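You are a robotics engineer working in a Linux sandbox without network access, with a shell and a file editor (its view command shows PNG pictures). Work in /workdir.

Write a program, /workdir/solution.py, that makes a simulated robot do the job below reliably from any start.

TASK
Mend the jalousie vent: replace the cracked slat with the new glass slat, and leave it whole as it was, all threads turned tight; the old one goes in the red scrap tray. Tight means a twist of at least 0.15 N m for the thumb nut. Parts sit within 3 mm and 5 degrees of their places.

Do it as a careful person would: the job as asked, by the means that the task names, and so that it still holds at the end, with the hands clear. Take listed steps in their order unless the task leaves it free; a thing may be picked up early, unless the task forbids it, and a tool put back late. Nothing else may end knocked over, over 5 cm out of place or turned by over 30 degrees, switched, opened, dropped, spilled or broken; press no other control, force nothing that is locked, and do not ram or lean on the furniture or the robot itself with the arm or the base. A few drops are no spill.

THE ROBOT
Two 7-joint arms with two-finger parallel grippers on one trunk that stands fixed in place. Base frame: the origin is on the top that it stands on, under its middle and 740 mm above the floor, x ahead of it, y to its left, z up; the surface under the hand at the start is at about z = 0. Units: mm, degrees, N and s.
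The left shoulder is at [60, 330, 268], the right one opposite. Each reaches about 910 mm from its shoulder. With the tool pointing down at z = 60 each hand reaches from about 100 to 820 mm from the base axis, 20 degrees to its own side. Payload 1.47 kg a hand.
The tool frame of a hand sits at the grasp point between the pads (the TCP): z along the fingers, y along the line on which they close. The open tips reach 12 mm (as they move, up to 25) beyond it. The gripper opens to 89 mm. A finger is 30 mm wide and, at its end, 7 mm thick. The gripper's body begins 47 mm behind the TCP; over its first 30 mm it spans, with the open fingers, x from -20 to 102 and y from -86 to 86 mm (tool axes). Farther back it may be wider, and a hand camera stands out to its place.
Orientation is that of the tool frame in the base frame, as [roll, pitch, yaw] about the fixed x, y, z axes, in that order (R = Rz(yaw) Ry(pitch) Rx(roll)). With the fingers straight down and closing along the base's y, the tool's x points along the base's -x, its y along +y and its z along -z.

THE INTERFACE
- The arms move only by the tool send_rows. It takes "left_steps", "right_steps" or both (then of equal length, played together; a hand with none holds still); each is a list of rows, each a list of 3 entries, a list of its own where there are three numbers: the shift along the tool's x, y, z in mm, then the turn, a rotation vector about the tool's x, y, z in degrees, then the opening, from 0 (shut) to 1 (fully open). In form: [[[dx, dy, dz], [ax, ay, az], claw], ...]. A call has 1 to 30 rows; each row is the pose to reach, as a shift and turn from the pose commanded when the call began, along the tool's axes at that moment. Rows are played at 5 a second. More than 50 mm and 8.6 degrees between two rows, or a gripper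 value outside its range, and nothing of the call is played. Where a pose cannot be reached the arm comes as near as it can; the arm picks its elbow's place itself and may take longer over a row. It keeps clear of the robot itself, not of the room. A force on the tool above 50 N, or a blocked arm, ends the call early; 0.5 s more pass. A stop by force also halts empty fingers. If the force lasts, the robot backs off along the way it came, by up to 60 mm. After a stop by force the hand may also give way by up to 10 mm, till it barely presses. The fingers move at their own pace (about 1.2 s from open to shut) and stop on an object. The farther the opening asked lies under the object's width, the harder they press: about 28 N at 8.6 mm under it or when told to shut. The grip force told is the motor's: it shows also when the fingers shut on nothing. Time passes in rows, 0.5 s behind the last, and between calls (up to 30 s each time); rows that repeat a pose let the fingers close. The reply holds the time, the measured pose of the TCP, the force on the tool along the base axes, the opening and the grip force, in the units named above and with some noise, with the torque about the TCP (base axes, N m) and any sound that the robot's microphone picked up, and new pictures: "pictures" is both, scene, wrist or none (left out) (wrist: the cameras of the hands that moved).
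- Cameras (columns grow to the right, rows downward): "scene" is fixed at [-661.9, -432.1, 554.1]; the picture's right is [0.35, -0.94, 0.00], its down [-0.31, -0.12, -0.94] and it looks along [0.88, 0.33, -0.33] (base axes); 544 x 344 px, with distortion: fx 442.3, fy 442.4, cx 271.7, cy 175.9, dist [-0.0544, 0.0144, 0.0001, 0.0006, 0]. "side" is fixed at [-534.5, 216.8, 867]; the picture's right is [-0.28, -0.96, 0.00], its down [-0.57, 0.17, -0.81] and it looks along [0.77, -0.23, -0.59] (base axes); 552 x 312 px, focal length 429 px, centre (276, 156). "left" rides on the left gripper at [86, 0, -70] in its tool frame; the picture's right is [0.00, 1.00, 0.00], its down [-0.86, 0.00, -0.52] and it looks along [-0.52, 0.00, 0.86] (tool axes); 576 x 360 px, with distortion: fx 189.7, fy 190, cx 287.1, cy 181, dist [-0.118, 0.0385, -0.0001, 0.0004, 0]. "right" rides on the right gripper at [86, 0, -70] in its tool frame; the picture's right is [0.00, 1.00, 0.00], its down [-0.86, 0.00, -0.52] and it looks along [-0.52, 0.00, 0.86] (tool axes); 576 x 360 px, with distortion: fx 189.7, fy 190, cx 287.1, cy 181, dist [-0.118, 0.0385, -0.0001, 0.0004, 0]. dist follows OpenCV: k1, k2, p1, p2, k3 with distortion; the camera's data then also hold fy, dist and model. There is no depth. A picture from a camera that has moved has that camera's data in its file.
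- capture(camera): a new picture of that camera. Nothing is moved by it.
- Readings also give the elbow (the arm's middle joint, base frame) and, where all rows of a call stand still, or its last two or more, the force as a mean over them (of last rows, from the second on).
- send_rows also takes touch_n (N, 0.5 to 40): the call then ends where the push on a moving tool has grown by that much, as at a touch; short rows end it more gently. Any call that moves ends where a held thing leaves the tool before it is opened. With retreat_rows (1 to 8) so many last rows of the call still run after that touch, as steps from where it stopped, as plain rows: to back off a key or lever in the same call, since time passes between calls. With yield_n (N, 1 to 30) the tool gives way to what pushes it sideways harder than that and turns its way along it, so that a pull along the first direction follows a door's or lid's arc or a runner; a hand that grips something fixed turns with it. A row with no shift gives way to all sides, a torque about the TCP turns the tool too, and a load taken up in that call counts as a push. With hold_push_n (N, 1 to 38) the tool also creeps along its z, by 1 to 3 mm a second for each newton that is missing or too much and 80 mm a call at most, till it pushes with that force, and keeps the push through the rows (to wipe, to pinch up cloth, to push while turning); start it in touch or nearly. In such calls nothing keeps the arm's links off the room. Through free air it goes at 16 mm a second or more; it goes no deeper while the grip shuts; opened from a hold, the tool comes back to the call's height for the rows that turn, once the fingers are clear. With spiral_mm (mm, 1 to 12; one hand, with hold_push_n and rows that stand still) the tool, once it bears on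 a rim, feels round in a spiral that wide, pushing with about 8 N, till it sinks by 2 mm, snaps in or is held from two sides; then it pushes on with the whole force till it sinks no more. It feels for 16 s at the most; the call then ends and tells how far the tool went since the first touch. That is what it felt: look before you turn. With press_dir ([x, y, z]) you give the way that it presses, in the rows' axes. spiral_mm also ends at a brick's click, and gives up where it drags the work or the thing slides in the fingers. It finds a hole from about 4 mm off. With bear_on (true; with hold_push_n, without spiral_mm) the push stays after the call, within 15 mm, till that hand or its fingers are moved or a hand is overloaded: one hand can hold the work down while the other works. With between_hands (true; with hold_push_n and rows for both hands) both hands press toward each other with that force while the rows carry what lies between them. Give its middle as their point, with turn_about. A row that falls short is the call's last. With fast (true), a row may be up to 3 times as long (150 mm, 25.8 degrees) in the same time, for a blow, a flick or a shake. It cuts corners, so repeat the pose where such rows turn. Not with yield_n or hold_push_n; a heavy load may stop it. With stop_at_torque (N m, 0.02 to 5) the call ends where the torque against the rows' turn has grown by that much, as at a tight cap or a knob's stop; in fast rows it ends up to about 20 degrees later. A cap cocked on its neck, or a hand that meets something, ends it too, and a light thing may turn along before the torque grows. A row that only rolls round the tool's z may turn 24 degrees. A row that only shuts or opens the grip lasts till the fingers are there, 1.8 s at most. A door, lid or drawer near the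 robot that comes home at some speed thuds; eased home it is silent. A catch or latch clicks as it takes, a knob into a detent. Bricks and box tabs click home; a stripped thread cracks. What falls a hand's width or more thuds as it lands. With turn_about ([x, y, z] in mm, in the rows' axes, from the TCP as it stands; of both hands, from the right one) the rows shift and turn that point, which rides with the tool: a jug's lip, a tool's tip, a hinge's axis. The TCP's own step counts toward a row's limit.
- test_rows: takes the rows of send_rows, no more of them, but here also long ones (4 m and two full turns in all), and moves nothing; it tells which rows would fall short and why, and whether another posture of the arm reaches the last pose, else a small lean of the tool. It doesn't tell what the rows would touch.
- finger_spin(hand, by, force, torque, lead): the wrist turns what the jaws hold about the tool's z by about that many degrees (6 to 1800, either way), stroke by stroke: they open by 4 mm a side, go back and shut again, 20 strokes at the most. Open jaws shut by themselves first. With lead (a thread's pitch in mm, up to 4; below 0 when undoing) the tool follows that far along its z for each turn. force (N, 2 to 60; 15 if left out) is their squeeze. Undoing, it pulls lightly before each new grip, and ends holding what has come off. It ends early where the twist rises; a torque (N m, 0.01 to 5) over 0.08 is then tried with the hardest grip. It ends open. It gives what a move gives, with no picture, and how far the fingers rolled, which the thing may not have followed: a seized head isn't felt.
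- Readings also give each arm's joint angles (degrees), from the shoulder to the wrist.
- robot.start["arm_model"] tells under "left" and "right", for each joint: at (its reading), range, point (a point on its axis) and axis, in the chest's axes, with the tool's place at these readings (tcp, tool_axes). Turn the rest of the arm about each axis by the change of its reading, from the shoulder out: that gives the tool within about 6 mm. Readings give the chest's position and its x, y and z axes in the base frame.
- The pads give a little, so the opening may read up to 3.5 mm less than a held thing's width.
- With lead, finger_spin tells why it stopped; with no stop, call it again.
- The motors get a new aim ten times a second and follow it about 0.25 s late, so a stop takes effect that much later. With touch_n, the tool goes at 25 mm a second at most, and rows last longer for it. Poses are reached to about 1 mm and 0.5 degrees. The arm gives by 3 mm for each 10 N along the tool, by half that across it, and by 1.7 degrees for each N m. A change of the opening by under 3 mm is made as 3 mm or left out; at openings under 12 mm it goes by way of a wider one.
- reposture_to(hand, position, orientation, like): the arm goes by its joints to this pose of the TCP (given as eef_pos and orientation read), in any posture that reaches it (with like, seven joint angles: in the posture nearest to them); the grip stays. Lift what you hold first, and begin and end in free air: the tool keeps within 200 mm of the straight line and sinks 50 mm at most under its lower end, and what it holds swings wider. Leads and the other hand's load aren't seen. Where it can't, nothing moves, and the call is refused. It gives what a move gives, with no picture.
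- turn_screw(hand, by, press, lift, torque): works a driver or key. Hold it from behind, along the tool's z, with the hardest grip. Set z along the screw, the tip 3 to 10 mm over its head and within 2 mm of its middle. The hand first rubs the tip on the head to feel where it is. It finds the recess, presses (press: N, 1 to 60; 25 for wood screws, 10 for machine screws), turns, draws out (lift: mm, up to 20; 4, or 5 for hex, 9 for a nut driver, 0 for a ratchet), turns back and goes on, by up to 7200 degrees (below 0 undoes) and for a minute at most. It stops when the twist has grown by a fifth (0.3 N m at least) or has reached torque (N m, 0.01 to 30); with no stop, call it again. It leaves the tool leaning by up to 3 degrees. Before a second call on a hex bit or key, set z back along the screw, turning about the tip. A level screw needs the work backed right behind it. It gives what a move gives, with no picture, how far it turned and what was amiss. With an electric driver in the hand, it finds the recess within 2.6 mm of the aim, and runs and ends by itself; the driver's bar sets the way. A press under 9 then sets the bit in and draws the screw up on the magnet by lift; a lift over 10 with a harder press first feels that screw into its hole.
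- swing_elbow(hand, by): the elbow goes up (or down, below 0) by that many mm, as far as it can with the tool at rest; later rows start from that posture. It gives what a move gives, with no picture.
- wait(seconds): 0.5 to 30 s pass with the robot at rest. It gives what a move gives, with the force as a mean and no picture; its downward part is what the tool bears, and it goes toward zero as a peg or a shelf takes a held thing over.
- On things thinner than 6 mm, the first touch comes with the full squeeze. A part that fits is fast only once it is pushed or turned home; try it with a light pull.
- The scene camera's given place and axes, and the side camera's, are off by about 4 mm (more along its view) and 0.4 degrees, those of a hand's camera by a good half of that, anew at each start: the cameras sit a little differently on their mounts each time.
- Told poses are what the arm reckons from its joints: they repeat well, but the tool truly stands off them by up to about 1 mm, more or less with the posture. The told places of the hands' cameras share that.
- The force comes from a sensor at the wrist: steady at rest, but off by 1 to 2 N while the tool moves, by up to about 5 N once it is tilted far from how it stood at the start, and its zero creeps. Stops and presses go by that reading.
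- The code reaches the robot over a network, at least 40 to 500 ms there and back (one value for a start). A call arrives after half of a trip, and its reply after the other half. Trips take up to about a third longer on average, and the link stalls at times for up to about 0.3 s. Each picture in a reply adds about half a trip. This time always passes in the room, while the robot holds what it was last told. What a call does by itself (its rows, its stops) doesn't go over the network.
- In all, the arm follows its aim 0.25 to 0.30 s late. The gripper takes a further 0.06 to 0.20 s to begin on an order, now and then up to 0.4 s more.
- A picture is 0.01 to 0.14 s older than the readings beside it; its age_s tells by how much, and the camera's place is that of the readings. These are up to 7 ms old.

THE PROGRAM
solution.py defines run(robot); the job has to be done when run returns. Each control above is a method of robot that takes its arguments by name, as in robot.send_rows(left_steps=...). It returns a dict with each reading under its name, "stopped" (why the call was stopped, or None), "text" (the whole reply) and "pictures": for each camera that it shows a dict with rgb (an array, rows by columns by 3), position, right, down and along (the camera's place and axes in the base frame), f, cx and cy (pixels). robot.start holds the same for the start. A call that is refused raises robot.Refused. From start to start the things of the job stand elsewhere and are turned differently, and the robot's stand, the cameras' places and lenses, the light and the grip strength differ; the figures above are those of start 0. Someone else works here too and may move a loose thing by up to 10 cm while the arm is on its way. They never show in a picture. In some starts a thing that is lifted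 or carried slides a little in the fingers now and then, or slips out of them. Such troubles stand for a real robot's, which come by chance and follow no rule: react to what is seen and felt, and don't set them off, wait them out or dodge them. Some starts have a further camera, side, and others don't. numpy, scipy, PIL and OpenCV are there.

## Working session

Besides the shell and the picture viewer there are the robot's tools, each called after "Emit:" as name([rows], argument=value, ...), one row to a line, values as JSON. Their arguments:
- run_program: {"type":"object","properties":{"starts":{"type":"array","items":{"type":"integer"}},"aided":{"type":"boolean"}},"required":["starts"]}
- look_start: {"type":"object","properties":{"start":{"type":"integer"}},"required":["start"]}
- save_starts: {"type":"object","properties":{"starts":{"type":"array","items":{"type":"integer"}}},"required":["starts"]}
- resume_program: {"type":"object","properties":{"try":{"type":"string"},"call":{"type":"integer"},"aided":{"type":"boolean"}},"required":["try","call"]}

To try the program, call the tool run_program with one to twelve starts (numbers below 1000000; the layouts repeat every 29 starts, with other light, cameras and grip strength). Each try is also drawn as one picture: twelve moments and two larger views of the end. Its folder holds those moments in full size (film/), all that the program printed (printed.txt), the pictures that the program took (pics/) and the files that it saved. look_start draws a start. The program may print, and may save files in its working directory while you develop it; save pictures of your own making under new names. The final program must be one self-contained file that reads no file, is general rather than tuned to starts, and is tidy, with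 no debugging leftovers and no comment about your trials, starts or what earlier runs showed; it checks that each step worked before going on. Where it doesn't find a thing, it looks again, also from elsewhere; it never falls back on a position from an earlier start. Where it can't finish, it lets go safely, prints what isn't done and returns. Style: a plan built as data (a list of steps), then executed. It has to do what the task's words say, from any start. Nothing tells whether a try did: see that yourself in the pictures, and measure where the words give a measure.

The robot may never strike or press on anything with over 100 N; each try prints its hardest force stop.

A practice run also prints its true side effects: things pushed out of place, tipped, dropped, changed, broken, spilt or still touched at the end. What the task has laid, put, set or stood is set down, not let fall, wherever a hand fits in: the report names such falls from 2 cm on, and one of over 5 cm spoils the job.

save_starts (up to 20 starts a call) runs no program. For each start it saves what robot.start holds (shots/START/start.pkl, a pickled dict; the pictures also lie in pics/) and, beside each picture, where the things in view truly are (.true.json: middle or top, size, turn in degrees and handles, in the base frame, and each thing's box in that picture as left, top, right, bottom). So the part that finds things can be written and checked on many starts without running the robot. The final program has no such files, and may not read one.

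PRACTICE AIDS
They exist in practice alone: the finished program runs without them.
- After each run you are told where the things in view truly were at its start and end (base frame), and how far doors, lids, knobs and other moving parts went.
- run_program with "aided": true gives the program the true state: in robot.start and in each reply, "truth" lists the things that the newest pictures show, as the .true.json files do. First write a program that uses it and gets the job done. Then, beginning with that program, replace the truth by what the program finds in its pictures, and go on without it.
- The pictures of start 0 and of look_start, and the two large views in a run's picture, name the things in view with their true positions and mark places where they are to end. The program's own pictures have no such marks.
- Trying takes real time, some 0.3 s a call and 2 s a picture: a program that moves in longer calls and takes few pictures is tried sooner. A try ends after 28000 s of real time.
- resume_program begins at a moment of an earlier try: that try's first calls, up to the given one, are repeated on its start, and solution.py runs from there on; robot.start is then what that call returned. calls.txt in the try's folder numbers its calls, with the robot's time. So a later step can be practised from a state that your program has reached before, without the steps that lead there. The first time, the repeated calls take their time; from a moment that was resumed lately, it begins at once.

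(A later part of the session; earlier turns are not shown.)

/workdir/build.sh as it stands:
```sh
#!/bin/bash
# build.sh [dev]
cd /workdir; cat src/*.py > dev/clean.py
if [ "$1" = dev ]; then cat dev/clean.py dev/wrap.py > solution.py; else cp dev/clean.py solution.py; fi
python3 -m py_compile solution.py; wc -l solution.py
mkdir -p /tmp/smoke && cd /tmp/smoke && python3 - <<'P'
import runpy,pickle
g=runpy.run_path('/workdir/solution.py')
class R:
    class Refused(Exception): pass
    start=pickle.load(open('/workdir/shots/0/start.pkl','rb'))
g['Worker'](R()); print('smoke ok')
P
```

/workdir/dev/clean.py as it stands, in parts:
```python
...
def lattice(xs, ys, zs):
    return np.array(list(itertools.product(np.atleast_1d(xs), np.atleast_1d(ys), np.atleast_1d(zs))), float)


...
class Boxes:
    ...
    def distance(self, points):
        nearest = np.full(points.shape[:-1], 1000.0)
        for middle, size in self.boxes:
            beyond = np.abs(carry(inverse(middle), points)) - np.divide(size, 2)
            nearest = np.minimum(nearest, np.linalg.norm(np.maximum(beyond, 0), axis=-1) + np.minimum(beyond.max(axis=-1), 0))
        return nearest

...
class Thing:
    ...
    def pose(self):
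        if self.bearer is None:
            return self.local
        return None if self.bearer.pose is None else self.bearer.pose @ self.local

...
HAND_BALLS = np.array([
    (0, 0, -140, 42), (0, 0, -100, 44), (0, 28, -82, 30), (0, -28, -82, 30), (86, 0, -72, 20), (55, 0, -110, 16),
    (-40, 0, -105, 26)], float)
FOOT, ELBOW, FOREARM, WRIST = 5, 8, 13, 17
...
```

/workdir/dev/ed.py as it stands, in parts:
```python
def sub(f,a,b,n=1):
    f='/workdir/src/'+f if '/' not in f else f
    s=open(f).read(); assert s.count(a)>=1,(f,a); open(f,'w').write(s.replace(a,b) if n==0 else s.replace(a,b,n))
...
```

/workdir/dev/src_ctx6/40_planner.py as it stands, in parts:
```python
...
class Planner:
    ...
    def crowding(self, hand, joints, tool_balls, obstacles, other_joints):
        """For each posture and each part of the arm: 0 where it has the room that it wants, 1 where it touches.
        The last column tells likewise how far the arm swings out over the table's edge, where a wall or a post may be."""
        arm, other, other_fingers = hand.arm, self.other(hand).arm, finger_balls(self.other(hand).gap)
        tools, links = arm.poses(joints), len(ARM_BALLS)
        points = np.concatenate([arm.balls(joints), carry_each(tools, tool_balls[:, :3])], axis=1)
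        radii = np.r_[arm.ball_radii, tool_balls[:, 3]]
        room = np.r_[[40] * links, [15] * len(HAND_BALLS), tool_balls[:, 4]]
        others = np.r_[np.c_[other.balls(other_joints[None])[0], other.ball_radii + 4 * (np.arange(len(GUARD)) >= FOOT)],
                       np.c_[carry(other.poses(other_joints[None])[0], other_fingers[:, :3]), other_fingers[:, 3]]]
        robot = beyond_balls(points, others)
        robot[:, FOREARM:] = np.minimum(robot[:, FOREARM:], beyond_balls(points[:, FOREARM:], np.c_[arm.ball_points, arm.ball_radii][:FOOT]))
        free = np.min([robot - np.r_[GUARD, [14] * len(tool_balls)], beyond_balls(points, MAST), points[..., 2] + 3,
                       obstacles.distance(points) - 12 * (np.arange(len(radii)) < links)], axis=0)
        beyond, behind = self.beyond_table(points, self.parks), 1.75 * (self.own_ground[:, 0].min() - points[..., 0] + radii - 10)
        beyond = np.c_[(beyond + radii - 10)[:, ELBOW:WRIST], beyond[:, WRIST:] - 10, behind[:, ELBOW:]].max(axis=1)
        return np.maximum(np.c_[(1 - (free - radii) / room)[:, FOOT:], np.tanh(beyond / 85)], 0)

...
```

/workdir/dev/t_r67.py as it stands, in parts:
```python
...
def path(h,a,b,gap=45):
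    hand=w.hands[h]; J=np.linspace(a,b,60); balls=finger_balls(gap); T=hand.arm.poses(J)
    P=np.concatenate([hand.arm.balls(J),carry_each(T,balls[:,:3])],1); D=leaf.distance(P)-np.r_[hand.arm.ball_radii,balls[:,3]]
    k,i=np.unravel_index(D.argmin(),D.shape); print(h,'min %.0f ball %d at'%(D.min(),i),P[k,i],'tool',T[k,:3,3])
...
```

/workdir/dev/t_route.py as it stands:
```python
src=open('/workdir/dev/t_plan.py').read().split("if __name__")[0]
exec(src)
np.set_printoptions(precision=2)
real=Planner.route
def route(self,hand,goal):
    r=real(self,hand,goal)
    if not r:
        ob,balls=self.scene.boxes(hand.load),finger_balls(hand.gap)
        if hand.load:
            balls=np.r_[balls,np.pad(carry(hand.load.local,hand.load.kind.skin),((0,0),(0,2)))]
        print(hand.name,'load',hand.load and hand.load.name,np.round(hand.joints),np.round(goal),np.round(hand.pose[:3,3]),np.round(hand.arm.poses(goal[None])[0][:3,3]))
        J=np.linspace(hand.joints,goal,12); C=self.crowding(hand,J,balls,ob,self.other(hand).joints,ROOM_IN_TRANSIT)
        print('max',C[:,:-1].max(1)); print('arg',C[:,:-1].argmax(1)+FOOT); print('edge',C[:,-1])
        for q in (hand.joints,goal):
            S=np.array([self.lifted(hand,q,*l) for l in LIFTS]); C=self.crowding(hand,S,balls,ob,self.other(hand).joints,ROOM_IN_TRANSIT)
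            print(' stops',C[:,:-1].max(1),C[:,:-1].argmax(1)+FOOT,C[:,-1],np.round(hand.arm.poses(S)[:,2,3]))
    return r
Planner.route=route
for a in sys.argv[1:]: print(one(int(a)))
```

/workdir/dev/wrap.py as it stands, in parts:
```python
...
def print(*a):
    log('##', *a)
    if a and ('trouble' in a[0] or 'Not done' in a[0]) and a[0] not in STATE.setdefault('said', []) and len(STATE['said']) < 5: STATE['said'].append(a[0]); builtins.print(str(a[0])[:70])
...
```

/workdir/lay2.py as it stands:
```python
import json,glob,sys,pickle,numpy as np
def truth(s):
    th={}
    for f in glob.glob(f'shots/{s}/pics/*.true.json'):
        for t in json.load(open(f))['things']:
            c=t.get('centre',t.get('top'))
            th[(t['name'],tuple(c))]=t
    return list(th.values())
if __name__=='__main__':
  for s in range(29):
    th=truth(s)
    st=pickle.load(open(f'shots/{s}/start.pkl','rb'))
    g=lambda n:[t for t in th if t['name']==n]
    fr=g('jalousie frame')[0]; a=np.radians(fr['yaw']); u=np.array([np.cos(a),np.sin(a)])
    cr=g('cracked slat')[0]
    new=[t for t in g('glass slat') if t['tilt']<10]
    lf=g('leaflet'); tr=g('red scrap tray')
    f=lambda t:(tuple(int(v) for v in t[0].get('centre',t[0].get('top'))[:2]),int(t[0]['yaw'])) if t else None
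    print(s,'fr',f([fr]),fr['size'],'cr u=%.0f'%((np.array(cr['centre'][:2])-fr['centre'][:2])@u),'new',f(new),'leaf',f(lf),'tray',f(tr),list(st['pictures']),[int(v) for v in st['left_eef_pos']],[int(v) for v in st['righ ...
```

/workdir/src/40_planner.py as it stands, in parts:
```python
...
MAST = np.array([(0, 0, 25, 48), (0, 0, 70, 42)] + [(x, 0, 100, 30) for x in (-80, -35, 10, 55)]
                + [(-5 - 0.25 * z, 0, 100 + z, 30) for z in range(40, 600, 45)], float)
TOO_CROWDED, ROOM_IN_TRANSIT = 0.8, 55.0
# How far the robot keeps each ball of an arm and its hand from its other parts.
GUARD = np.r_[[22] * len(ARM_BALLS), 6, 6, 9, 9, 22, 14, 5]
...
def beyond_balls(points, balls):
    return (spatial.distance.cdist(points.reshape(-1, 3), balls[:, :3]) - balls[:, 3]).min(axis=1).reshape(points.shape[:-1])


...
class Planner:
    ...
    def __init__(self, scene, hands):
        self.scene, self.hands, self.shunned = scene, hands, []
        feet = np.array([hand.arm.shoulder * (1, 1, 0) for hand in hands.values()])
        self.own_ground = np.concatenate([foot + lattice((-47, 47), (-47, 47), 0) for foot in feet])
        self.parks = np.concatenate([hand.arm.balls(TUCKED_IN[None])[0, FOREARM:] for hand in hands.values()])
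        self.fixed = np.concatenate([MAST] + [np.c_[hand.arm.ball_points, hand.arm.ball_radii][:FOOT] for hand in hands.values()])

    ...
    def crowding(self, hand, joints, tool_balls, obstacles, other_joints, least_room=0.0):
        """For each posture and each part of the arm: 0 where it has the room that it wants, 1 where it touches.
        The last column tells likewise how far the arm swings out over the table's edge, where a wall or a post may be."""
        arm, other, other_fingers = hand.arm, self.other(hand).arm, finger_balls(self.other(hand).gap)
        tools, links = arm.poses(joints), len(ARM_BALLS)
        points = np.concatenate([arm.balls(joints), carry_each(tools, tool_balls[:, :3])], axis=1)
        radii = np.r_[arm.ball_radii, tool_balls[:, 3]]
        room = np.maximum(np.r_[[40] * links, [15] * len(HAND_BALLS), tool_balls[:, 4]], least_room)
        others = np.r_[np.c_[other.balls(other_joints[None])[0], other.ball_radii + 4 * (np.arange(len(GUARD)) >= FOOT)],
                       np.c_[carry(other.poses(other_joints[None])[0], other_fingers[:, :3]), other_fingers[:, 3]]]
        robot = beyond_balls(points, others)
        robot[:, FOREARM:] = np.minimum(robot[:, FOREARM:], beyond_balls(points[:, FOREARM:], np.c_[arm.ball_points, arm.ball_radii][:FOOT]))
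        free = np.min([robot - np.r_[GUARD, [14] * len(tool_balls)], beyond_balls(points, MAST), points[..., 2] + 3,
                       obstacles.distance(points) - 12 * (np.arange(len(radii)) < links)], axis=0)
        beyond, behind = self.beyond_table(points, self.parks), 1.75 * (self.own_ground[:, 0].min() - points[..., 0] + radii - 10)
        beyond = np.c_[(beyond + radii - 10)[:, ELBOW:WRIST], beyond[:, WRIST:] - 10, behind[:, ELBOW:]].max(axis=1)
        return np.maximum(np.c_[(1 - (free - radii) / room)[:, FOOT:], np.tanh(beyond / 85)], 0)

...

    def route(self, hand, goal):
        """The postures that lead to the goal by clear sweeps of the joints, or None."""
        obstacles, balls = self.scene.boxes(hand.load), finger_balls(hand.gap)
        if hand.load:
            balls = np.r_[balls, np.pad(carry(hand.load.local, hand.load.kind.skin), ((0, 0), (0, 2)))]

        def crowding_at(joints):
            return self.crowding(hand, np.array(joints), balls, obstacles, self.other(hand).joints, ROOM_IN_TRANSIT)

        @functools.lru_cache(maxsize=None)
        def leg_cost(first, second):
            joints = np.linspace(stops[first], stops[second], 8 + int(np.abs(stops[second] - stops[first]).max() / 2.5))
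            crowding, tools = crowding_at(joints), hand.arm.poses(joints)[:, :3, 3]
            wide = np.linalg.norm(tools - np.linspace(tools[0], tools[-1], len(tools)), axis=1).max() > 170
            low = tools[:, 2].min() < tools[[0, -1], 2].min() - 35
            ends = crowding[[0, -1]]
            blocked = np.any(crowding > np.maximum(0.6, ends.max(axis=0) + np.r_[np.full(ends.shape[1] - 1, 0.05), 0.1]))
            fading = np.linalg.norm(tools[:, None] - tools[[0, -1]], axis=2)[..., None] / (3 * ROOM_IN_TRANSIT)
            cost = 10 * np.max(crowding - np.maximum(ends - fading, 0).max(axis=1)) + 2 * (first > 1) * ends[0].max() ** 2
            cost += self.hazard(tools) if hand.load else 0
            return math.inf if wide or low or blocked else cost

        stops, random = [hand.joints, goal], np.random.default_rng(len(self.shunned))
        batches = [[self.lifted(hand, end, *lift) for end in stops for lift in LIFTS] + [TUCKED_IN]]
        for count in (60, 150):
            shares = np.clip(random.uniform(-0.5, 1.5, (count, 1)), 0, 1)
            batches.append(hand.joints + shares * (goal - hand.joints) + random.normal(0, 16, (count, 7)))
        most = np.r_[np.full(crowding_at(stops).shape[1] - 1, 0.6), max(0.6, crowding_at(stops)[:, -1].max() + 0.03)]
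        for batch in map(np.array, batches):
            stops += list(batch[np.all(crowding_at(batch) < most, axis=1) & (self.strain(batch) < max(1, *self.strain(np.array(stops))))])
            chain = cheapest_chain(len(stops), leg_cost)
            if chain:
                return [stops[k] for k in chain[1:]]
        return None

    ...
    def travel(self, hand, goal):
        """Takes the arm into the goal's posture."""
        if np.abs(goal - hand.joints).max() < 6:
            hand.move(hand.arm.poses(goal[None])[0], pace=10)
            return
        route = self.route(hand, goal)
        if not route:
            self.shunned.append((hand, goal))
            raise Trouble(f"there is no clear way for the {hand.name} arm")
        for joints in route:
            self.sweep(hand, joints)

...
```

```bash
cd /workdir && cat dev/ed.py && python3 - <<'E'
import sys; sys.path.insert(0,'dev')
from ed import *
f='src/40_planner.py'
sub(f,"""        room = np.maximum(np.r_[[40] * links, [15] * len(HAND_BALLS), tool_balls[:, 4]], least_room)
""","""        room = np.r_[[40] * links, [15] * len(HAND_BALLS), tool_balls[:, 4]]
""")
sub(f,"""        free = np.min([robot - np.r_[GUARD, [14] * len(tool_balls)], beyond_balls(points, MAST), points[..., 2] + 3,
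                       obstacles.distance(points) - 12 * (np.arange(len(radii)) < links)], axis=0)
""","""        robot = np.minimum(robot - np.r_[GUARD, [14] * len(tool_balls)], beyond_balls(points, MAST))
        things = np.minimum(points[..., 2] + 3, obstacles.distance(points) - 12 * (np.arange(len(radii)) < links))
        free = np.minimum((robot - radii) / np.maximum(room, least_room / 2.5), (things - radii) / np.maximum(room, least_room))
""")
sub(f,"np.c_[(1 - (free - radii) / room)[:, FOOT:], np.tanh","np.c_[1 - free[:, FOOT:], np.tanh")
E
./build.sh; (python3 dev/t_route.py 3 > /tmp/r3.txt &  python3 dev/t_route.py 8 > /tmp/r8.txt; wait); cat /tmp/r3.txt; head -7 /tmp/r8.txt; tail -1 /tmp/r8.txt
```

```text
def sub(f,a,b,n=1):
    f='/workdir/src/'+f if '/' not in f else f
    s=open(f).read(); assert s.count(a)>=1,(f,a); open(f,'w').write(s.replace(a,b) if n==0 else s.replace(a,b,n))
def between(f,a,b,new):
    f='/workdir/src/'+f if '/' not in f else f
    s=open(f).read(); i=s.index(a); j=s.index(b,i) if b else len(s); open(f,'w').write(s[:i]+new+s[j:])
1953 solution.py
smoke ok
left load keeper bar [63. 31.  0. 85. -0. 65.  3.] [ 11. -17.  24. 159.  11.  37.  25.] [ 336. -218.  169.] [321. 156.  88.]
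max [0.31 0.35 0.33 0.35 0.28 0.19 0.35 0.91 1.19 1.34 1.28 0.5 ]
arg [85 47 51 51 55 55 85 85 81 24 24 24]
edge [0.   0.   0.   0.   0.   0.   0.04 0.22 0.36 0.45 0.62 0.78]
 stops [0.   0.   1.53 0.   1.08 0.55] [ 5  5 18  5 18 18] [0. 0. 0. 0. 0. 0.] [204. 239. 319. 269. 389. 265.]
 stops [0.69 0.75 0.68 0.   0.   1.32] [24 24 84  5  5 24] [0.91 0.96 0.99 1.   1.   0.78] [123. 158. 237. 187. 307. 207.]
left load keeper bar [63. 31.  0. 85. -0. 65.  3.] [ 34. -15.  -0. 159.  -0.  36.  34.] [ 336. -218.  169.] [321. 156.  88.]
max [0.31 0.39 0.38 0.35 0.13 0.32 0.87 1.2  1.23 1.54 1.12 0.5 ]
arg [85 47 51 51 51 45 85 81 31 24 24 24]
edge [0.   0.   0.   0.   0.   0.   0.   0.21 0.4  0.54 0.65 0.74]
 stops [0.   0.   1.53 0.   1.08 0.55] [ 5  5 18  5 18 18] [0. 0. 0. 0. 0. 0.] [204. 239. 319. 269. 389. 265.]
 stops [0.69 0.75 0.68 0.   0.   1.32] [24 24 84  5  5 24] [0.82 0.89 0.95 1.   0.99 0.73] [123. 157. 237. 187. 307. 207.]
left load None [ 65.  -8.   0. 135.  -0.  52.   5.] [  50.   48.   39.   80.  -32.   63. -116.] [233. -38. 170.] [ 205. -291.   88.]
max [0.25 0.32 0.28 0.27 0.35 0.36 0.49 0.67 0.8  0.77 0.61 0.37]
arg [30 27 35 30 27 38 27 18 18 18 18 17]
edge [0.25 0.   0.   0.   0.   0.   0.   0.   0.   0.   0.   0.  ]
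 stops [0. 0. 0. 0. 0. 0.] [5 5 5 5 5 5] [0.38 0.47 0.54 0.91 0.81 0.  ] [205. 240. 320. 270. 390. 290.]
 stops [0.71 1.   2.4  1.16 2.48 1.43] [17 17 18 18 18 24] [0. 0. 0. 0. 0. 0.] [123. 158. 238. 188. 308. 184.]
 3 41s 41 n42/22 v0.8 v0.0 L1/1 L1/2 retry retry L0/8 R0/0b52 R0/0s70 L3/0 L0/1 FAIL tighten the second thumb nut: there is no clear way for the left arm
left load keeper bar [73. 27.  0. 90. -0. 63.  3.] [ 64. -19.   0. 162.   0.  37. -66.] [ 230. -242.  170.] [190.  63.  88.]
max [0.31 0.36 0.24 0.   0.06 0.17 0.3  0.45 0.64 0.95 0.97 0.54]
arg [83 85 85  5 67 71 75 81 85 79 85 85]
edge [0.   0.   0.   0.   0.   0.   0.   0.   0.16 0.38 0.57 0.7 ]
 stops [0.   0.   0.27 0.   0.   0.05] [ 5  5 18  5  5 18] [0. 0. 0. 0. 0. 0.] [204. 239. 319. 269. 389. 265.]
 stops [0.41 0.24 0.   0.14 0.   0.57] [85 85  5 85  5 54] [0.83 0.89 0.94 0.86 0.98 0.69] [123. 157. 237. 108. 307. 207.]
left load keeper bar [ 64. -19.   0. 162.   0.  37. -66.] [73. 27.  0. 90. -0. 63.  3.] [190.  63.  88.] [ 230. -242.  170.]
 8 30s 54 n33/22 v2.9 v0.0 L1/1 L1/2 retry L0/7 R0/0b52 R0/0s70 retry retry retry retry L3/2 L0/1 L0/1
```

```bash
cd /workdir && python3 - <<'E'
import sys; sys.path.insert(0,'dev')
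from ed import *
f='src/40_planner.py'
sub(f,"""        self.own_ground = np.concatenate([foot + lattice((-47, 47), (-47, 47), 0) for foot in feet])
""","""        self.own_ground = np.concatenate([foot + lattice((-47, 47), (-47, 47), 0) for foot in feet]
                                         + [[hand.pose[:3, 3] * (1, 1, 0)] for hand in hands.values()])
""")
sub(f,'''    def route(self, hand, goal):
        """The postures that lead to the goal by clear sweeps of the joints, or None."""''','''    def route(self, hand, goal, limit):
        """The postures that lead to the goal by sweeps of the joints that keep the crowding under the limit, or None."""''')
sub(f,"np.maximum(0.6, ends.max(axis=0)","np.maximum(limit, ends.max(axis=0)")
sub(f,"most = np.r_[np.full(crowding_at(stops).shape[1] - 1, 0.6), max(0.6, crowding_at(stops)[:, -1].max() + 0.03)]",
      "most = np.r_[np.full(crowding_at(stops).shape[1] - 1, limit), max(limit, crowding_at(stops)[:, -1].max() + 0.03)]")
sub(f,"route = self.route(hand, goal)\n","route = self.route(hand, goal, ROOMY) or self.route(hand, goal, TOO_CROWDED)\n")
sub(f,"TOO_CROWDED, ROOM_IN_TRANSIT = 0.8, 55.0","ROOMY, TOO_CROWDED, ROOM_IN_TRANSIT = 0.6, 0.8, 55.0")
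sub('dev/t_route.py',"def route(self,hand,goal):\n    r=real(self,hand,goal)","def route(self,hand,goal,lim):\n    r=real(self,hand,goal,lim)")
sub('dev/t_route.py',"print(hand.name,","print(lim,hand.name,")
E
./build.sh; (python3 dev/t_route.py 3 > /tmp/r3.txt &  python3 dev/t_route.py 8 > /tmp/r8.txt; wait); grep -v '^max\|^arg\|^edge\|^ stops' /tmp/r3.txt /tmp/r8.txt
```

```text
1954 solution.py
smoke ok
/tmp/r3.txt:0.6 left load keeper bar [63. 31.  0. 85. -0. 65.  3.] [ 11. -17.  24. 159.  11.  37.  25.] [ 336. -218.  169.] [321. 156.  88.]
/tmp/r3.txt:0.6 left load None [ 65.  -8.   0. 135.  -0.  52.   5.] [  50.   48.   39.   80.  -32.   63. -116.] [233. -38. 170.] [ 205. -291.   88.]
/tmp/r3.txt: 3 39s 48 n43/22 v0.8 v0.0 L1/1 L1/2 L0/5 R0/0b52 R0/0s70 L3/0 L0/1 L0/1
/tmp/r8.txt:0.6 left load keeper bar [73. 27.  0. 90. -0. 63.  3.] [ 64. -19.   0. 162.   0.  37. -66.] [ 230. -242.  170.] [190.  63.  88.]
/tmp/r8.txt:0.6 left load keeper bar [ 64. -19.   0. 162.   0.  37. -66.] [73. 27.  0. 90. -0. 63.  3.] [190.  63.  88.] [ 230. -242.  170.]
/tmp/r8.txt: 8 31s 52 n33/11 v2.9 v0.0 L1/1 L1/2 L0/5 R0/0b52 R0/0s70 L3/0 L0/1 L0/1
```

```bash
cd /workdir && ./build.sh dev && (nohup python3 dev/t_plan.py > /tmp/plan_all.txt 2>&1 &) ; cat dev/wrap.py | head -60; cat dev/key.sh
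```

```text
2065 solution.py
smoke ok


# ================= dev logging =================
import os, pickle, builtins, time, traceback
LOG = open('log.txt', 'w'); PICS = []; STATE = {'n': 0, 't': 0, 'truth': None}
def log(*a): builtins.print(*a, file=LOG, flush=True)
def print(*a):
    log('##', *a)
    if a and ('trouble' in a[0] or 'Not done' in a[0]) and a[0] not in STATE.setdefault('said', []) and len(STATE['said']) < 5: STATE['said'].append(a[0]); builtins.print(str(a[0])[:70])
def r1(v, n=1): return '[' + ' '.join(('%%.%df' % n) % x for x in np.ravel(v)) + ']'
def p6(P): return r1(np.r_[P[:3, 3], yaw_of(P)])
class Spy:
    def __init__(s, robot): s.r = robot; s.start = robot.start; s.Refused = robot.Refused; s.last = dict(robot.start)
    def __getattr__(s, name):
        f = getattr(s.r, name)
        def call(**k):
            STATE['n'] += 1
            try: rep = f(**k)
            except s.Refused as e:
                log('%d REFUSED %s %s %s' % (STATE['n'], name, str(e)[:60], r1(k.get('like', []), 0))); raise
            if name == 'capture':
                cam = k['camera']; STATE['truth'] = rep.get('truth')
                PICS.append(dict(tag=str(STATE['n']), cam=cam, pic=rep['pictures'][cam], read={a: b for a, b in s.last.items() if a not in ('pictures', 'truth', 'arm_model')}, truth=rep.get('truth')))
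                return rep
            s.last = rep
            h = k.get('hand') or ('left' if 'left_steps' in k else 'right'); rows = k.get(h + '_steps')
            opt = {a: b for a, b in k.items() if a not in (h + '_steps', 'position', 'orientation', 'like', 'hand')}
            what = '%dx%s%s' % (len(rows), r1(rows[-1][0]), r1(rows[-1][1], 0) if np.abs(rows[-1][1]).max() > .5 else '') if rows else 'REPOSE dq%.0f' % np.abs(np.subtract(k['like'], rep[h + '_joint angles'])).max()
            odd = [l[:150] for l in rep['text'].split('\n') if any(w in l for w in ('reach', 'leant', 'sound', 'heard', 'thud', 'crack', 'click', 'went since'))]
            log('%d t%d %s %s %s-> %s F%s Mz%.2f g%.1f %s %s' % (STATE['n'], rep['time_s'], h[0], what, opt or '', r1(rep[h + '_eef_pos']), r1(rep[h + '_wrist_force']), rep[h + '_moment'][2], rep[h + '_finger_gap'], 'STOP ' + rep['stopped'].split(': ', 1)[-1][:45] if rep['stopped'] else '', odd or ''))
            return rep
        return call
NAMES = {**{'slat %d' % k: 'glass slat' for k in range(1, 5)}, 'vent': 'jalousie frame', 'first nut': 'thumb nut', 'second nut': 'thumb nut', 'new slat': 'glass slat'}
def true_of(thing, pose):
    c = [t for t in STATE['truth'] or [] if t['name'] == NAMES.get(thing.name, thing.name) and 'centre' in t]
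    if not c or pose is None: return ''
    mid = carry(pose, (0, 0, {NUT: 8, BAR: 6, SLAT: 37.5}.get(thing.kind, 0)))
    t = min(c, key=lambda t: np.linalg.norm(np.subtract(t['centre'], mid)))
    return 'err%s tilt%s/%.0f' % (r1(np.r_[mid - t['centre'], wrap(yaw_of(pose) - t['yaw'], 90) * (thing.kind is not NUT)][[0, 1, 2, 3] if isinstance(thing.kind, Part) else [0, 1, 3]]), t.get('tilt'), tilt_of(pose))
def state_of(sc): return [(t.name, None if t.local is None else t.local.copy(), getattr(t.bearer, 'name', None)) for t in sc.things]
def patch(cls, name):
    def deco(f):
        real = getattr(cls, name); setattr(cls, name, lambda *a, **k: f(real, *a, **k))
    return deco
def quality():
    f = STATE['fit']; return 's%.2f n%d f%.2f a%d%s' % (f.support, f.agreeing, f.fill, f.area, '' if f.convincing else ' NO')
@patch(Silhouettes, 'best_fit')
def _(real, *a): STATE['fit'] = real(*a); return STATE['fit']
@patch(Scene, 'measure')
def _(real, sc, thing, pose, *a, **k):
    f = real(sc, thing, pose, *a, **k)
    if STATE.get('fit') is None or f.support > STATE['fit'].support or len(a[0]) > 1: STATE['fit'] = f
    if len(a[0]) > 1: log('   measure@%s %s %s %s' % (PICS[-1]['tag'], quality(), true_of(thing, f.pose), 'mount' + r1(six_of(f.mount), 2) if k.get('with_mount') else ''))
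    return f
@patch(Hand, 'look')
def _(real, hand, *o):
    v = real(hand, *o); PICS[-1].update(camera=v.pose, things=state_of(STATE['w'].scene), tool=hand.pose); return v
@patch(Scene, 'follow')
def _(real, sc, thing, views, far=False):
    before, things, STATE['fit'] = thing.pose, state_of(sc), None; ok = real(sc, thing, views, far)
#!/bin/bash
# key.sh run from to [width]: decisions only
awk -v a="$2" -v b="$3" '$0~a{p=1} p&&$0~b&&!($0~a){exit} p' /workdir/runs/$1/log.txt | grep -E "^   (lost|pick|put|confirm)|^##|spiral|leant|CRASH|Error" | sed -E 's/^#* *//; s/trouble: /! /; s/ sweep0//; s/ tilt0\/0//' | uniq -c | sed -E 's/^ *1 //; s/^ *//' | cut -c1-${4:-135}
```

Emit:
run_program(starts=[12,15,17,20,22,23,24,27,28], aided=true)

```text
start 12: the program ran to its end; ended at 416 s after 198 calls; force stops 0; side effects: none; picture: runs/020_start12/film.png
truly, at the start (base frame, mm): jalousie frame middle [328.0, -150.0, 53.0], turned -68.0 degrees; glass slat middle [298.0, -75.0, 44.0], turned -68.0 degrees; glass slat middle [318.0, -126.0, 44.0], turned -68.0 degrees; glass slat middle [134.0, 4.0, 48.0], turned -54.0 degrees; glass slat middle [359.0, -228.0, 44.0], turned -68.0 degrees; keeper bar middle [328.0, -150.0, 87.0], turned -68.0 degrees; thumb nut middle [274.0, -15.0, 100.0], turned -68.0 degrees; thumb nut middle [382.0, -284.0, 100.0], turned -68.0 degrees; cracked slat middle [339.0, -177.0, 44.0], turned -68.0 degrees; red scrap tray top [587.0, -352.0, 4.0], turned -35.0 degrees; leaflet middle [487.0, 195.0, 133.0], turned -49.0 degrees; scrap tray middle [587.0, -352.0, 18.0], turned -35.0 degrees
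truly, at the end (base frame, mm): jalousie frame middle [327.0, -150.0, 53.0], turned -68.0 degrees; glass slat middle [297.0, -75.0, 44.0], turned -68.0 degrees; glass slat middle [317.0, -126.0, 44.0], turned -68.0 degrees; glass slat middle [134.0, 4.0, 48.0], turned -54.0 degrees; glass slat middle [358.0, -228.0, 44.0], turned -68.0 degrees; keeper bar middle [183.0, -272.0, 6.0], turned -38.0 degrees; thumb nut middle [116.0, -105.0, 8.0], turned -98.0 degrees; thumb nut middle [489.0, -150.0, 8.0], turned -98.0 degrees; cracked slat middle [600.0, -356.0, 7.0], turned -28.0 degrees; red scrap tray top [588.0, -352.0, 4.0], turned -35.0 degrees; leaflet middle [487.0, 195.0, 133.0], turned -49.0 degrees; scrap tray middle [588.0, -352.0, 18.0], turned -35.0 degrees
  trouble: neither hand can take the slat 4
Not done: lay the slat 4 aside; fit the new slat; put the slat 4 back;

start 15: the program ran to its end; ended at 1077 s after 466 calls; force stops 0; side effects: none; picture: runs/020_start15/film.png
truly, at the start (base frame, mm): jalousie frame middle [452.0, 4.0, 53.0], turned 14.0 degrees; glass slat middle [373.0, -15.0, 44.0], turned 14.0 degrees; glass slat middle [427.0, -2.0, 44.0], turned 14.0 degrees; glass slat middle [202.0, 93.0, 48.0], turned 10.0 degrees; glass slat middle [533.0, 25.0, 44.0], turned 14.0 degrees; keeper bar middle [452.0, 4.0, 87.0], turned 14.0 degrees; thumb nut middle [311.0, -31.0, 100.0], turned 14.0 degrees; thumb nut middle [592.0, 40.0, 100.0], turned 14.0 degrees; cracked slat middle [480.0, 12.0, 44.0], turned 14.0 degrees; red scrap tray top [776.0, 42.0, 4.0], turned 177.0 degrees; leaflet middle [486.0, 310.0, 133.0], turned -6.0 degrees; slat holder middle [202.0, 93.0, 17.0], turned 10.0 degrees
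truly, at the end (base frame, mm): jalousie frame middle [450.0, 8.0, 53.0], turned 14.0 degrees; glass slat middle [372.0, -12.0, 44.0], turned 14.0 degrees; glass slat middle [425.0, 1.0, 44.0], turned 14.0 degrees; glass slat middle [479.0, 14.0, 44.0], turned -166.0 degrees; glass slat middle [532.0, 27.0, 44.0], turned 14.0 degrees; keeper bar middle [451.0, 7.0, 86.0], turned 14.0 degrees; thumb nut middle [310.0, -27.0, 100.0], turned -89.0 degrees; thumb nut middle [591.0, 42.0, 100.0], turned 107.0 degrees; cracked slat middle [784.0, 39.0, 7.0], turned 170.0 degrees; red scrap tray top [776.0, 42.0, 4.0], turned 177.0 degrees; leaflet middle [486.0, 318.0, 133.0], turned -6.0 degrees
  trouble: the second nut slipped out of the fingers
  trouble: the second nut can't be put there as it is held
  trouble: the second nut has to be taken anew

start 17: the program ran to its end; ended at 818 s after 383 calls; force stops 0; side effects: none; picture: runs/020_start17/film.png
truly, at the start (base frame, mm): jalousie frame middle [383.0, -306.0, 53.0], turned -23.0 degrees; glass slat middle [308.0, -275.0, 44.0], turned -23.0 degrees; glass slat middle [359.0, -296.0, 44.0], turned -23.0 degrees; glass slat middle [187.0, -31.0, 48.0], turned -31.0 degrees; glass slat middle [460.0, -339.0, 44.0], turned -23.0 degrees; keeper bar middle [383.0, -306.0, 87.0], turned -23.0 degrees; thumb nut middle [249.0, -250.0, 100.0], turned -23.0 degrees; thumb nut middle [516.0, -362.0, 100.0], turned -23.0 degrees; cracked slat middle [410.0, -317.0, 44.0], turned -23.0 degrees; red scrap tray top [654.0, -466.0, 4.0], turned -54.0 degrees; leaflet middle [544.0, 22.0, 133.0], turned -43.0 degrees; slat holder middle [187.0, -31.0, 17.0], turned -31.0 degrees; scrap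 tray middle [654.0, -466.0, 18.0], turned -54.0 degrees
truly, at the end (base frame, mm): jalousie frame middle [382.0, -306.0, 53.0], turned -23.0 degrees; glass slat middle [307.0, -275.0, 44.0], turned -23.0 degrees; glass slat middle [358.0, -296.0, 44.0], turned -23.0 degrees; glass slat middle [409.0, -317.0, 44.0], turned -23.0 degrees; glass slat middle [459.0, -339.0, 44.0], turned -23.0 degrees; keeper bar middle [382.0, -308.0, 86.0], turned -23.0 degrees; thumb nut middle [248.0, -250.0, 100.0], turned -32.0 degrees; thumb nut middle [515.0, -363.0, 100.0], turned 13.0 degrees; cracked slat middle [666.0, -471.0, 7.0], turned -42.0 degrees; red scrap tray top [654.0, -466.0, 4.0], turned -54.0 degrees; leaflet middle [612.0, 77.0, 133.0], turned -62.0 degrees

start 20: the program ran to its end; ended at 805 s after 379 calls; force stops 0; side effects: none; picture: runs/020_start20/film.png
truly, at the start (base frame, mm): jalousie frame middle [269.0, -152.0, 53.0], turned -94.0 degrees; glass slat middle [274.0, -71.0, 44.0], turned -94.0 degrees; glass slat middle [270.0, -126.0, 44.0], turned -94.0 degrees; glass slat middle [61.0, 131.0, 48.0], turned -61.0 degrees; glass slat middle [264.0, -236.0, 44.0], turned -94.0 degrees; keeper bar middle [269.0, -152.0, 87.0], turned -94.0 degrees; thumb nut middle [278.0, -7.0, 100.0], turned -94.0 degrees; thumb nut middle [260.0, -297.0, 100.0], turned -94.0 degrees; cracked slat middle [267.0, -181.0, 44.0], turned -94.0 degrees; red scrap tray top [577.0, -332.0, 4.0], turned -13.0 degrees; leaflet middle [582.0, 55.0, 133.0], turned -41.0 degrees; scrap tray middle [577.0, -332.0, 18.0], turned -13.0 degrees
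truly, at the end (base frame, mm): jalousie frame middle [269.0, -152.0, 53.0], turned -93.0 degrees; glass slat middle [273.0, -71.0, 44.0], turned -93.0 degrees; glass slat middle [270.0, -126.0, 44.0], turned -93.0 degrees; glass slat middle [268.0, -181.0, 44.0], turned -93.0 degrees; glass slat middle [263.0, -236.0, 44.0], turned -93.0 degrees; keeper bar middle [268.0, -153.0, 86.0], turned -93.0 degrees; thumb nut middle [277.0, -7.0, 100.0], turned -92.0 degrees; thumb nut middle [260.0, -297.0, 100.0], turned 136.0 degrees; cracked slat middle [588.0, -330.0, 7.0], turned -2.0 degrees; red scrap tray top [577.0, -333.0, 4.0], turned -13.0 degrees; scrap tray middle [577.0, -333.0, 18.0], turned -13.0 degrees; leaflet middle [582.0, 55.0, 133.0], turned -41.0 degrees

start 22: the program ran to its end; ended at 747 s after 377 calls; force stops 0; side effects: none; picture: runs/020_start22/film.png
truly, at the start (base frame, mm): jalousie frame middle [379.0, -154.0, 53.0], turned -34.0 degrees; glass slat middle [312.0, -109.0, 44.0], turned -34.0 degrees; glass slat middle [358.0, -140.0, 44.0], turned -34.0 degrees; glass slat middle [164.0, 81.0, 48.0], turned -59.0 degrees; glass slat middle [449.0, -202.0, 44.0], turned -34.0 degrees; keeper bar middle [379.0, -154.0, 87.0], turned -34.0 degrees; thumb nut middle [259.0, -73.0, 100.0], turned -34.0 degrees; thumb nut middle [499.0, -236.0, 100.0], turned -34.0 degrees; cracked slat middle [403.0, -171.0, 44.0], turned -34.0 degrees; red scrap tray top [606.0, -483.0, 4.0], turned -67.0 degrees; leaflet middle [588.0, 32.0, 133.0], turned -42.0 degrees; scrap tray middle [606.0, -483.0, 18.0], turned -67.0 degrees; slat holder middle [164.0, 81.0, 17.0], turned -59.0 degrees
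truly, at the end (base frame, mm): jalousie frame middle [378.0, -156.0, 53.0], turned -34.0 degrees; glass slat middle [312.0, -110.0, 44.0], turned -34.0 degrees; glass slat middle [357.0, -141.0, 44.0], turned -34.0 degrees; glass slat middle [402.0, -172.0, 44.0], turned 146.0 degrees; glass slat middle [448.0, -203.0, 44.0], turned -34.0 degrees; keeper bar middle [379.0, -156.0, 86.0], turned -34.0 degrees; thumb nut middle [259.0, -74.0, 100.0], turned -37.0 degrees; thumb nut middle [498.0, -238.0, 100.0], turned -168.0 degrees; cracked slat middle [613.0, -493.0, 7.0], turned 111.0 degrees; red scrap tray top [606.0, -483.0, 4.0], turned -67.0 degrees

start 23: the program ran to its end; ended at 498 s after 265 calls; force stops 0; side effects: none; picture: runs/020_start23/film.png
truly, at the start (base frame, mm): jalousie frame middle [390.0, -175.0, 53.0], turned -64.0 degrees; glass slat middle [355.0, -102.0, 44.0], turned -64.0 degrees; glass slat middle [379.0, -151.0, 44.0], turned -64.0 degrees; glass slat middle [196.0, 65.0, 48.0], turned -75.0 degrees; glass slat middle [427.0, -251.0, 44.0], turned -64.0 degrees; keeper bar middle [390.0, -175.0, 87.0], turned -64.0 degrees; thumb nut middle [327.0, -44.0, 100.0], turned -64.0 degrees; thumb nut middle [453.0, -305.0, 100.0], turned -64.0 degrees; cracked slat middle [403.0, -201.0, 44.0], turned -64.0 degrees; red scrap tray top [636.0, -478.0, 4.0], turned -8.0 degrees; leaflet middle [594.0, 29.0, 133.0], turned -39.0 degrees; scrap tray middle [636.0, -478.0, 18.0], turned -8.0 degrees; slat holder middle [196.0, 65.0, 17.0], turned -75.0 degrees
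truly, at the end (base frame, mm): jalousie frame middle [398.0, -162.0, 53.0], turned -60.0 degrees; glass slat middle [358.0, -92.0, 44.0], turned -60.0 degrees; glass slat middle [386.0, -140.0, 44.0], turned -60.0 degrees; glass slat middle [196.0, 65.0, 48.0], turned -75.0 degrees; glass slat middle [441.0, -235.0, 44.0], turned -60.0 degrees; keeper bar middle [245.0, -10.0, 6.0], turned -155.0 degrees; thumb nut middle [162.0, -116.0, 8.0], turned -94.0 degrees; thumb nut middle [440.0, -418.0, 8.0], turned 121.0 degrees; cracked slat middle [646.0, -467.0, 7.0], turned -109.0 degrees; red scrap tray top [644.0, -477.0, 4.0], turned -10.0 degrees
  trouble: the cracked slat slipped out of the fingers
  trouble: the right hand stopped in row 6 (right hand): the arm was b
  trouble: the slat holder isn't where it was seen
  trouble: neither hand can take the slat 4
Not done: lay the slat 4 aside; fit the new slat; put the slat 4 back;

start 24: the program ran to its end; ended at 724 s after 392 calls; force stops 0; side effects: none; picture: runs/020_start24/film.png
truly, at the start (base frame, mm): jalousie frame middle [468.0, -82.0, 53.0], turned 25.0 degrees; glass slat middle [394.0, -117.0, 44.0], turned 25.0 degrees; glass slat middle [444.0, -93.0, 44.0], turned 25.0 degrees; glass slat middle [211.0, 59.0, 48.0], turned 18.0 degrees; glass slat middle [544.0, -47.0, 44.0], turned 25.0 degrees; keeper bar middle [468.0, -82.0, 87.0], turned 25.0 degrees; thumb nut middle [336.0, -144.0, 100.0], turned 25.0 degrees; thumb nut middle [599.0, -21.0, 100.0], turned 25.0 degrees; cracked slat middle [494.0, -70.0, 44.0], turned 25.0 degrees; red scrap tray top [884.0, 169.0, 4.0], turned -13.0 degrees; leaflet middle [510.0, 266.0, 133.0], turned -19.0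 degrees; slat holder middle [211.0, 59.0, 17.0], turned 18.0 degrees
truly, at the end (base frame, mm): jalousie frame middle [468.0, -82.0, 53.0], turned 25.0 degrees; glass slat middle [394.0, -116.0, 44.0], turned 25.0 degrees; glass slat middle [444.0, -93.0, 44.0], turned 25.0 degrees; glass slat middle [494.0, -70.0, 44.0], turned -155.0 degrees; glass slat middle [544.0, -47.0, 44.0], turned 25.0 degrees; keeper bar middle [468.0, -82.0, 86.0], turned 25.0 degrees; thumb nut middle [336.0, -143.0, 100.0], turned -109.0 degrees; thumb nut middle [599.0, -21.0, 100.0], turned -82.0 degrees; cracked slat middle [889.0, 165.0, 7.0], turned -7.0 degrees; red scrap tray top [884.0, 169.0, 4.0], turned -13.0 degrees; leaflet middle [552.0, 395.0, 133.0], turned -36.0 degrees
  trouble: something is in the way

start 27: the program ran to its end; ended at 777 s after 379 calls; force stops 0; side effects: none; picture: runs/020_start27/film.png
truly, at the start (base frame, mm): jalousie frame middle [592.0, -13.0, 53.0], turned -34.0 degrees; glass slat middle [526.0, 32.0, 44.0], turned -34.0 degrees; glass slat middle [571.0, 1.0, 44.0], turned -34.0 degrees; glass slat middle [283.0, 173.0, 48.0], turned 31.0 degrees; glass slat middle [662.0, -61.0, 44.0], turned -34.0 degrees; keeper bar middle [592.0, -13.0, 87.0], turned -34.0 degrees; thumb nut middle [473.0, 69.0, 100.0], turned -34.0 degrees; thumb nut middle [712.0, -95.0, 100.0], turned -34.0 degrees; cracked slat middle [617.0, -30.0, 44.0], turned -34.0 degrees; red scrap tray top [881.0, 31.0, 4.0], turned -8.0 degrees; slat holder middle [283.0, 173.0, 17.0], turned 31.0 degrees; leaflet middle [606.0, 281.0, 133.0], turned 1.0 degrees
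truly, at the end (base frame, mm): jalousie frame middle [591.0, -16.0, 53.0], turned -36.0 degrees; glass slat middle [525.0, 31.0, 44.0], turned -36.0 degrees; glass slat middle [570.0, -1.0, 44.0], turned -36.0 degrees; glass slat middle [614.0, -34.0, 44.0], turned 144.0 degrees; glass slat middle [660.0, -65.0, 44.0], turned -36.0 degrees; keeper bar middle [591.0, -17.0, 86.0], turned -36.0 degrees; thumb nut middle [473.0, 69.0, 100.0], turned 48.0 degrees; thumb nut middle [709.0, -100.0, 100.0], turned -141.0 degrees; cracked slat middle [884.0, 28.0, 7.0], turned -24.0 degrees; red scrap tray top [881.0, 31.0, 4.0], turned -8.0 degrees; leaflet middle [594.0, 300.0, 133.0], turned -2.0 degrees

start 28: the program ran to its end; ended at 710 s after 375 calls; force stops 0; side effects: none; picture: runs/020_start28/film.png
truly, at the start (base frame, mm): jalousie frame middle [529.0, -68.0, 53.0], turned -32.0 degrees; glass slat middle [461.0, -25.0, 44.0], turned -32.0 degrees; glass slat middle [507.0, -54.0, 44.0], turned -32.0 degrees; glass slat middle [216.0, 38.0, 48.0], turned -28.0 degrees; glass slat middle [600.0, -113.0, 44.0], turned -32.0 degrees; keeper bar middle [529.0, -68.0, 87.0], turned -32.0 degrees; thumb nut middle [407.0, 10.0, 100.0], turned -32.0 degrees; thumb nut middle [652.0, -145.0, 100.0], turned -32.0 degrees; cracked slat middle [554.0, -83.0, 44.0], turned -32.0 degrees; red scrap tray top [845.0, 54.0, 4.0], turned 11.0 degrees; slat holder middle [216.0, 38.0, 17.0], turned -28.0 degrees; leaflet middle [626.0, 324.0, 133.0], turned -6.0 degrees
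truly, at the end (base frame, mm): jalousie frame middle [529.0, -68.0, 53.0], turned -32.0 degrees; glass slat middle [461.0, -24.0, 44.0], turned -32.0 degrees; glass slat middle [507.0, -54.0, 44.0], turned -32.0 degrees; glass slat middle [553.0, -84.0, 44.0], turned -32.0 degrees; glass slat middle [600.0, -113.0, 44.0], turned -32.0 degrees; keeper bar middle [529.0, -68.0, 86.0], turned -32.0 degrees; thumb nut middle [407.0, 10.0, 100.0], turned -105.0 degrees; thumb nut middle [651.0, -145.0, 100.0], turned -46.0 degrees; cracked slat middle [854.0, 60.0, 7.0], turned -160.0 degrees; red scrap tray top [845.0, 54.0, 4.0], turned 11.0 degrees; leaflet middle [626.0, 324.0, 133.0], turned -6.0 degrees
```

```bash
cd /workdir; cat /tmp/plan_all.txt | cut -c1-150; cat dev/t_moved.py; python3 dev/t_moved.py 020
```

```text
 0 24s 38 n101/26 v0.0 v0.0 L1/1 L1/1 L0/2 L0/0b52 L0/0s70 L0/0 L0/1 L0/1
 1 43s 50 n40/27 v0.0 v0.0 L1/1 L1/1 L0/1 OVER[ 6. 20.][-51. -20.]4.8,1.8 L0/1b52 R1/0s70 L0/0 L0/1 L0/1
 2 20s 49 n44/30 v0.4 v0.0 L1/1 R1/1 R0/1 R0/0b52 R0/0s70 R0/0 L0/1 R0/1
 3 42s 48 n43/22 v0.8 v0.0 L1/1 L1/2 L0/5 R0/0b52 R0/0s70 L3/0 L0/1 L0/1
 4 35s 54 n52/25 v0.0 v0.0 L1/1 R1/1 R0/1 OVER[ 6. 20.][-25.   0.]4.7,1.4 L1/1b52 R0/1s70 R0/0 L0/1 R0/1
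 5 20s 41 n45/23 v0.8 v0.0 L1/1 R2/1 L0/2 R1/0b52 R0/1s70 L0/0 L0/1 R0/2
 6 20s 45 n45/27 v0.4 v0.0 L1/1 R1/1 L0/1 R0/0b52 R0/0s70 L0/0 L0/1 R0/1
 7 23s 42 n73/24 v0.0 v0.0 L1/1 R1/1 R0/2 R0/1b52 R0/0s70 R0/0 L0/1 R0/1
 8 28s 52 n33/11 v2.9 v0.0 L1/1 L1/2 L0/5 R0/0b52 R0/0s70 L3/0 L0/1 L0/1
 9 18s 46 n51/21 v0.8 v0.0 L1/1 R1/2 L0/2 R0/0b52 R0/0s70 L0/0 L0/1 R0/1
10 21s 46 n63/26 v0.1 v0.0 R1/1 R1/1 L0/1 R0/0b52 R0/0s70 L0/0 R0/1 R0/1
11 22s 48 n57/38 v1.0 v0.0 R3/1s48 R1/1 R0/2 R0/0b52 L1/0s70 R0/0 R0/3s48 R0/1
12 18s 43 n60/24 v0.8 v0.0 L1/1 L1/1 L0/2 R1/0b52 R0/1s70 L0/0 L0/1 L0/1
13 34s 43 n53/29 v0.0 v0.0 R1/1 R1/1 R0/2 OVER[-0. -0.][51. 20.]5.4,1.0 L0/0b52 R0/0s70 R0/0 R0/1 R0/1
14 20s 42 n46/38 v0.4 v0.0 L1/1 R1/1 R0/1 R0/0b52 R1/0s70 R0/0 L0/1 R0/1
15 24s 39 n92/39 v0.0 v0.0 L1/1 L1/1 L0/1 L0/0b52 L0/0s70 L0/0 L0/1 L0/1
16 25s 41 n76/30 v0.0 v0.0 L1/1 L1/1 L0/2 L0/2b45 L0/0s70 L0/0 L0/1 L0/1
17 21s 50 n45/24 v0.9 v0.3 L1/1 R1/1 L0/2 R0/0b52 R0/0s70 L0/0 L0/1 R0/1
18 22s 34 n999/27 v0.3 v0.1 L1/1 L1/1 R0/1 R0/0b52 R0/0s70 R0/0 L0/1 L0/1
19 24s 48 n40/38 v1.3 v0.0 R1/1 R1/1 R0/2 R0/0b52 L2/0s70 R0/0 R0/1 R0/1
20 23s 49 n79/28 v0.9 v0.0 L1/1 L1/1 L0/3 R0/0b52 R0/0s70 L0/0 L0/1 L0/1
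21 23s 38 n77/40 v0.3 v0.0 R1/1 L1/1 L0/1 L0/1b52 L0/0s70 L0/0 R0/1 L0/1
22 20s 49 n58/37 v0.5 v0.0 L1/1 R1/1 L0/1 R0/0b52 R0/0s70 L0/0 L0/1 R0/1
23 20s 45 n58/26 v0.6 v0.0 L1/1 R1/1 L0/2 R0/0b52 R0/0s70 L0/0 L0/1 R0/1
24 24s 42 n50/29 v0.2 v0.0 L1/1 L1/1 L0/2 L0/1b52 L0/0s70 L0/0 L0/1 L0/1
25 25s 43 n100/29 v0.0 v0.0 L1/1 R1/1 R0/1 R0/0b52 R0/0s70 R0/0 L0/1 R0/1
26 33s 44 n55/24 v0.0 v0.0 L1/1 L1/1 R0/1 OVER[-0. -0.][-11. -40.]2.7,1.2 R0/1b52 L2/0s70 L0/0 L0/1 L0/1
27 22s 39 n65/24 v0.0 v0.0 L1/1 R1/1 R0/1 R0/2b52 R0/0s70 R0/0 R0/1 R0/1
28 24s 40 n83/28 v0.0 v0.0 L1/1 R1/1 R0/1 R0/1b52 R0/0s70 R0/0 L0/1 R0/1
import pickle,sys,os,numpy as np
n=0
for r in sorted(x for x in os.listdir('/workdir/runs') if x.startswith(tuple(sys.argv[1:])) and os.path.exists('/workdir/runs/%s/log.pkl'%x)):
    last={}; n+=1
    for l in pickle.load(open(f'/workdir/runs/{r}/log.pkl','rb')):
        for t in l['truth'] or []:
            if t['name'] in('leaflet','red scrap tray','jalousie frame','slat holder'):
                c=np.array(t.get('centre',t.get('top'))[:2]); p=last.get(t['name'])
                if p and np.linalg.norm(c-p[0])>12: print(r,t['name'],p[1],'->',l['tag'],np.round(c-p[0]),round(t['yaw']-p[2]))
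                last[t['name']]=(c,l['tag'],t['yaw'])
print(n,'runs')
020_start17 leaflet 170 -> 175 [58. 67.] -18
020_start17 leaflet 235 -> 239 [ 10. -12.] -1
020_start23 jalousie frame 228 -> 231 [ 8. 13.] 5
020_start24 leaflet 160 -> 163 [ 0. 16.] 2
020_start24 leaflet 163 -> 167 [ 4. 20.] 4
020_start24 leaflet 167 -> 170 [38. 93.] -23
020_start27 leaflet 199 -> 204 [-12.  19.] -3
9 runs
```

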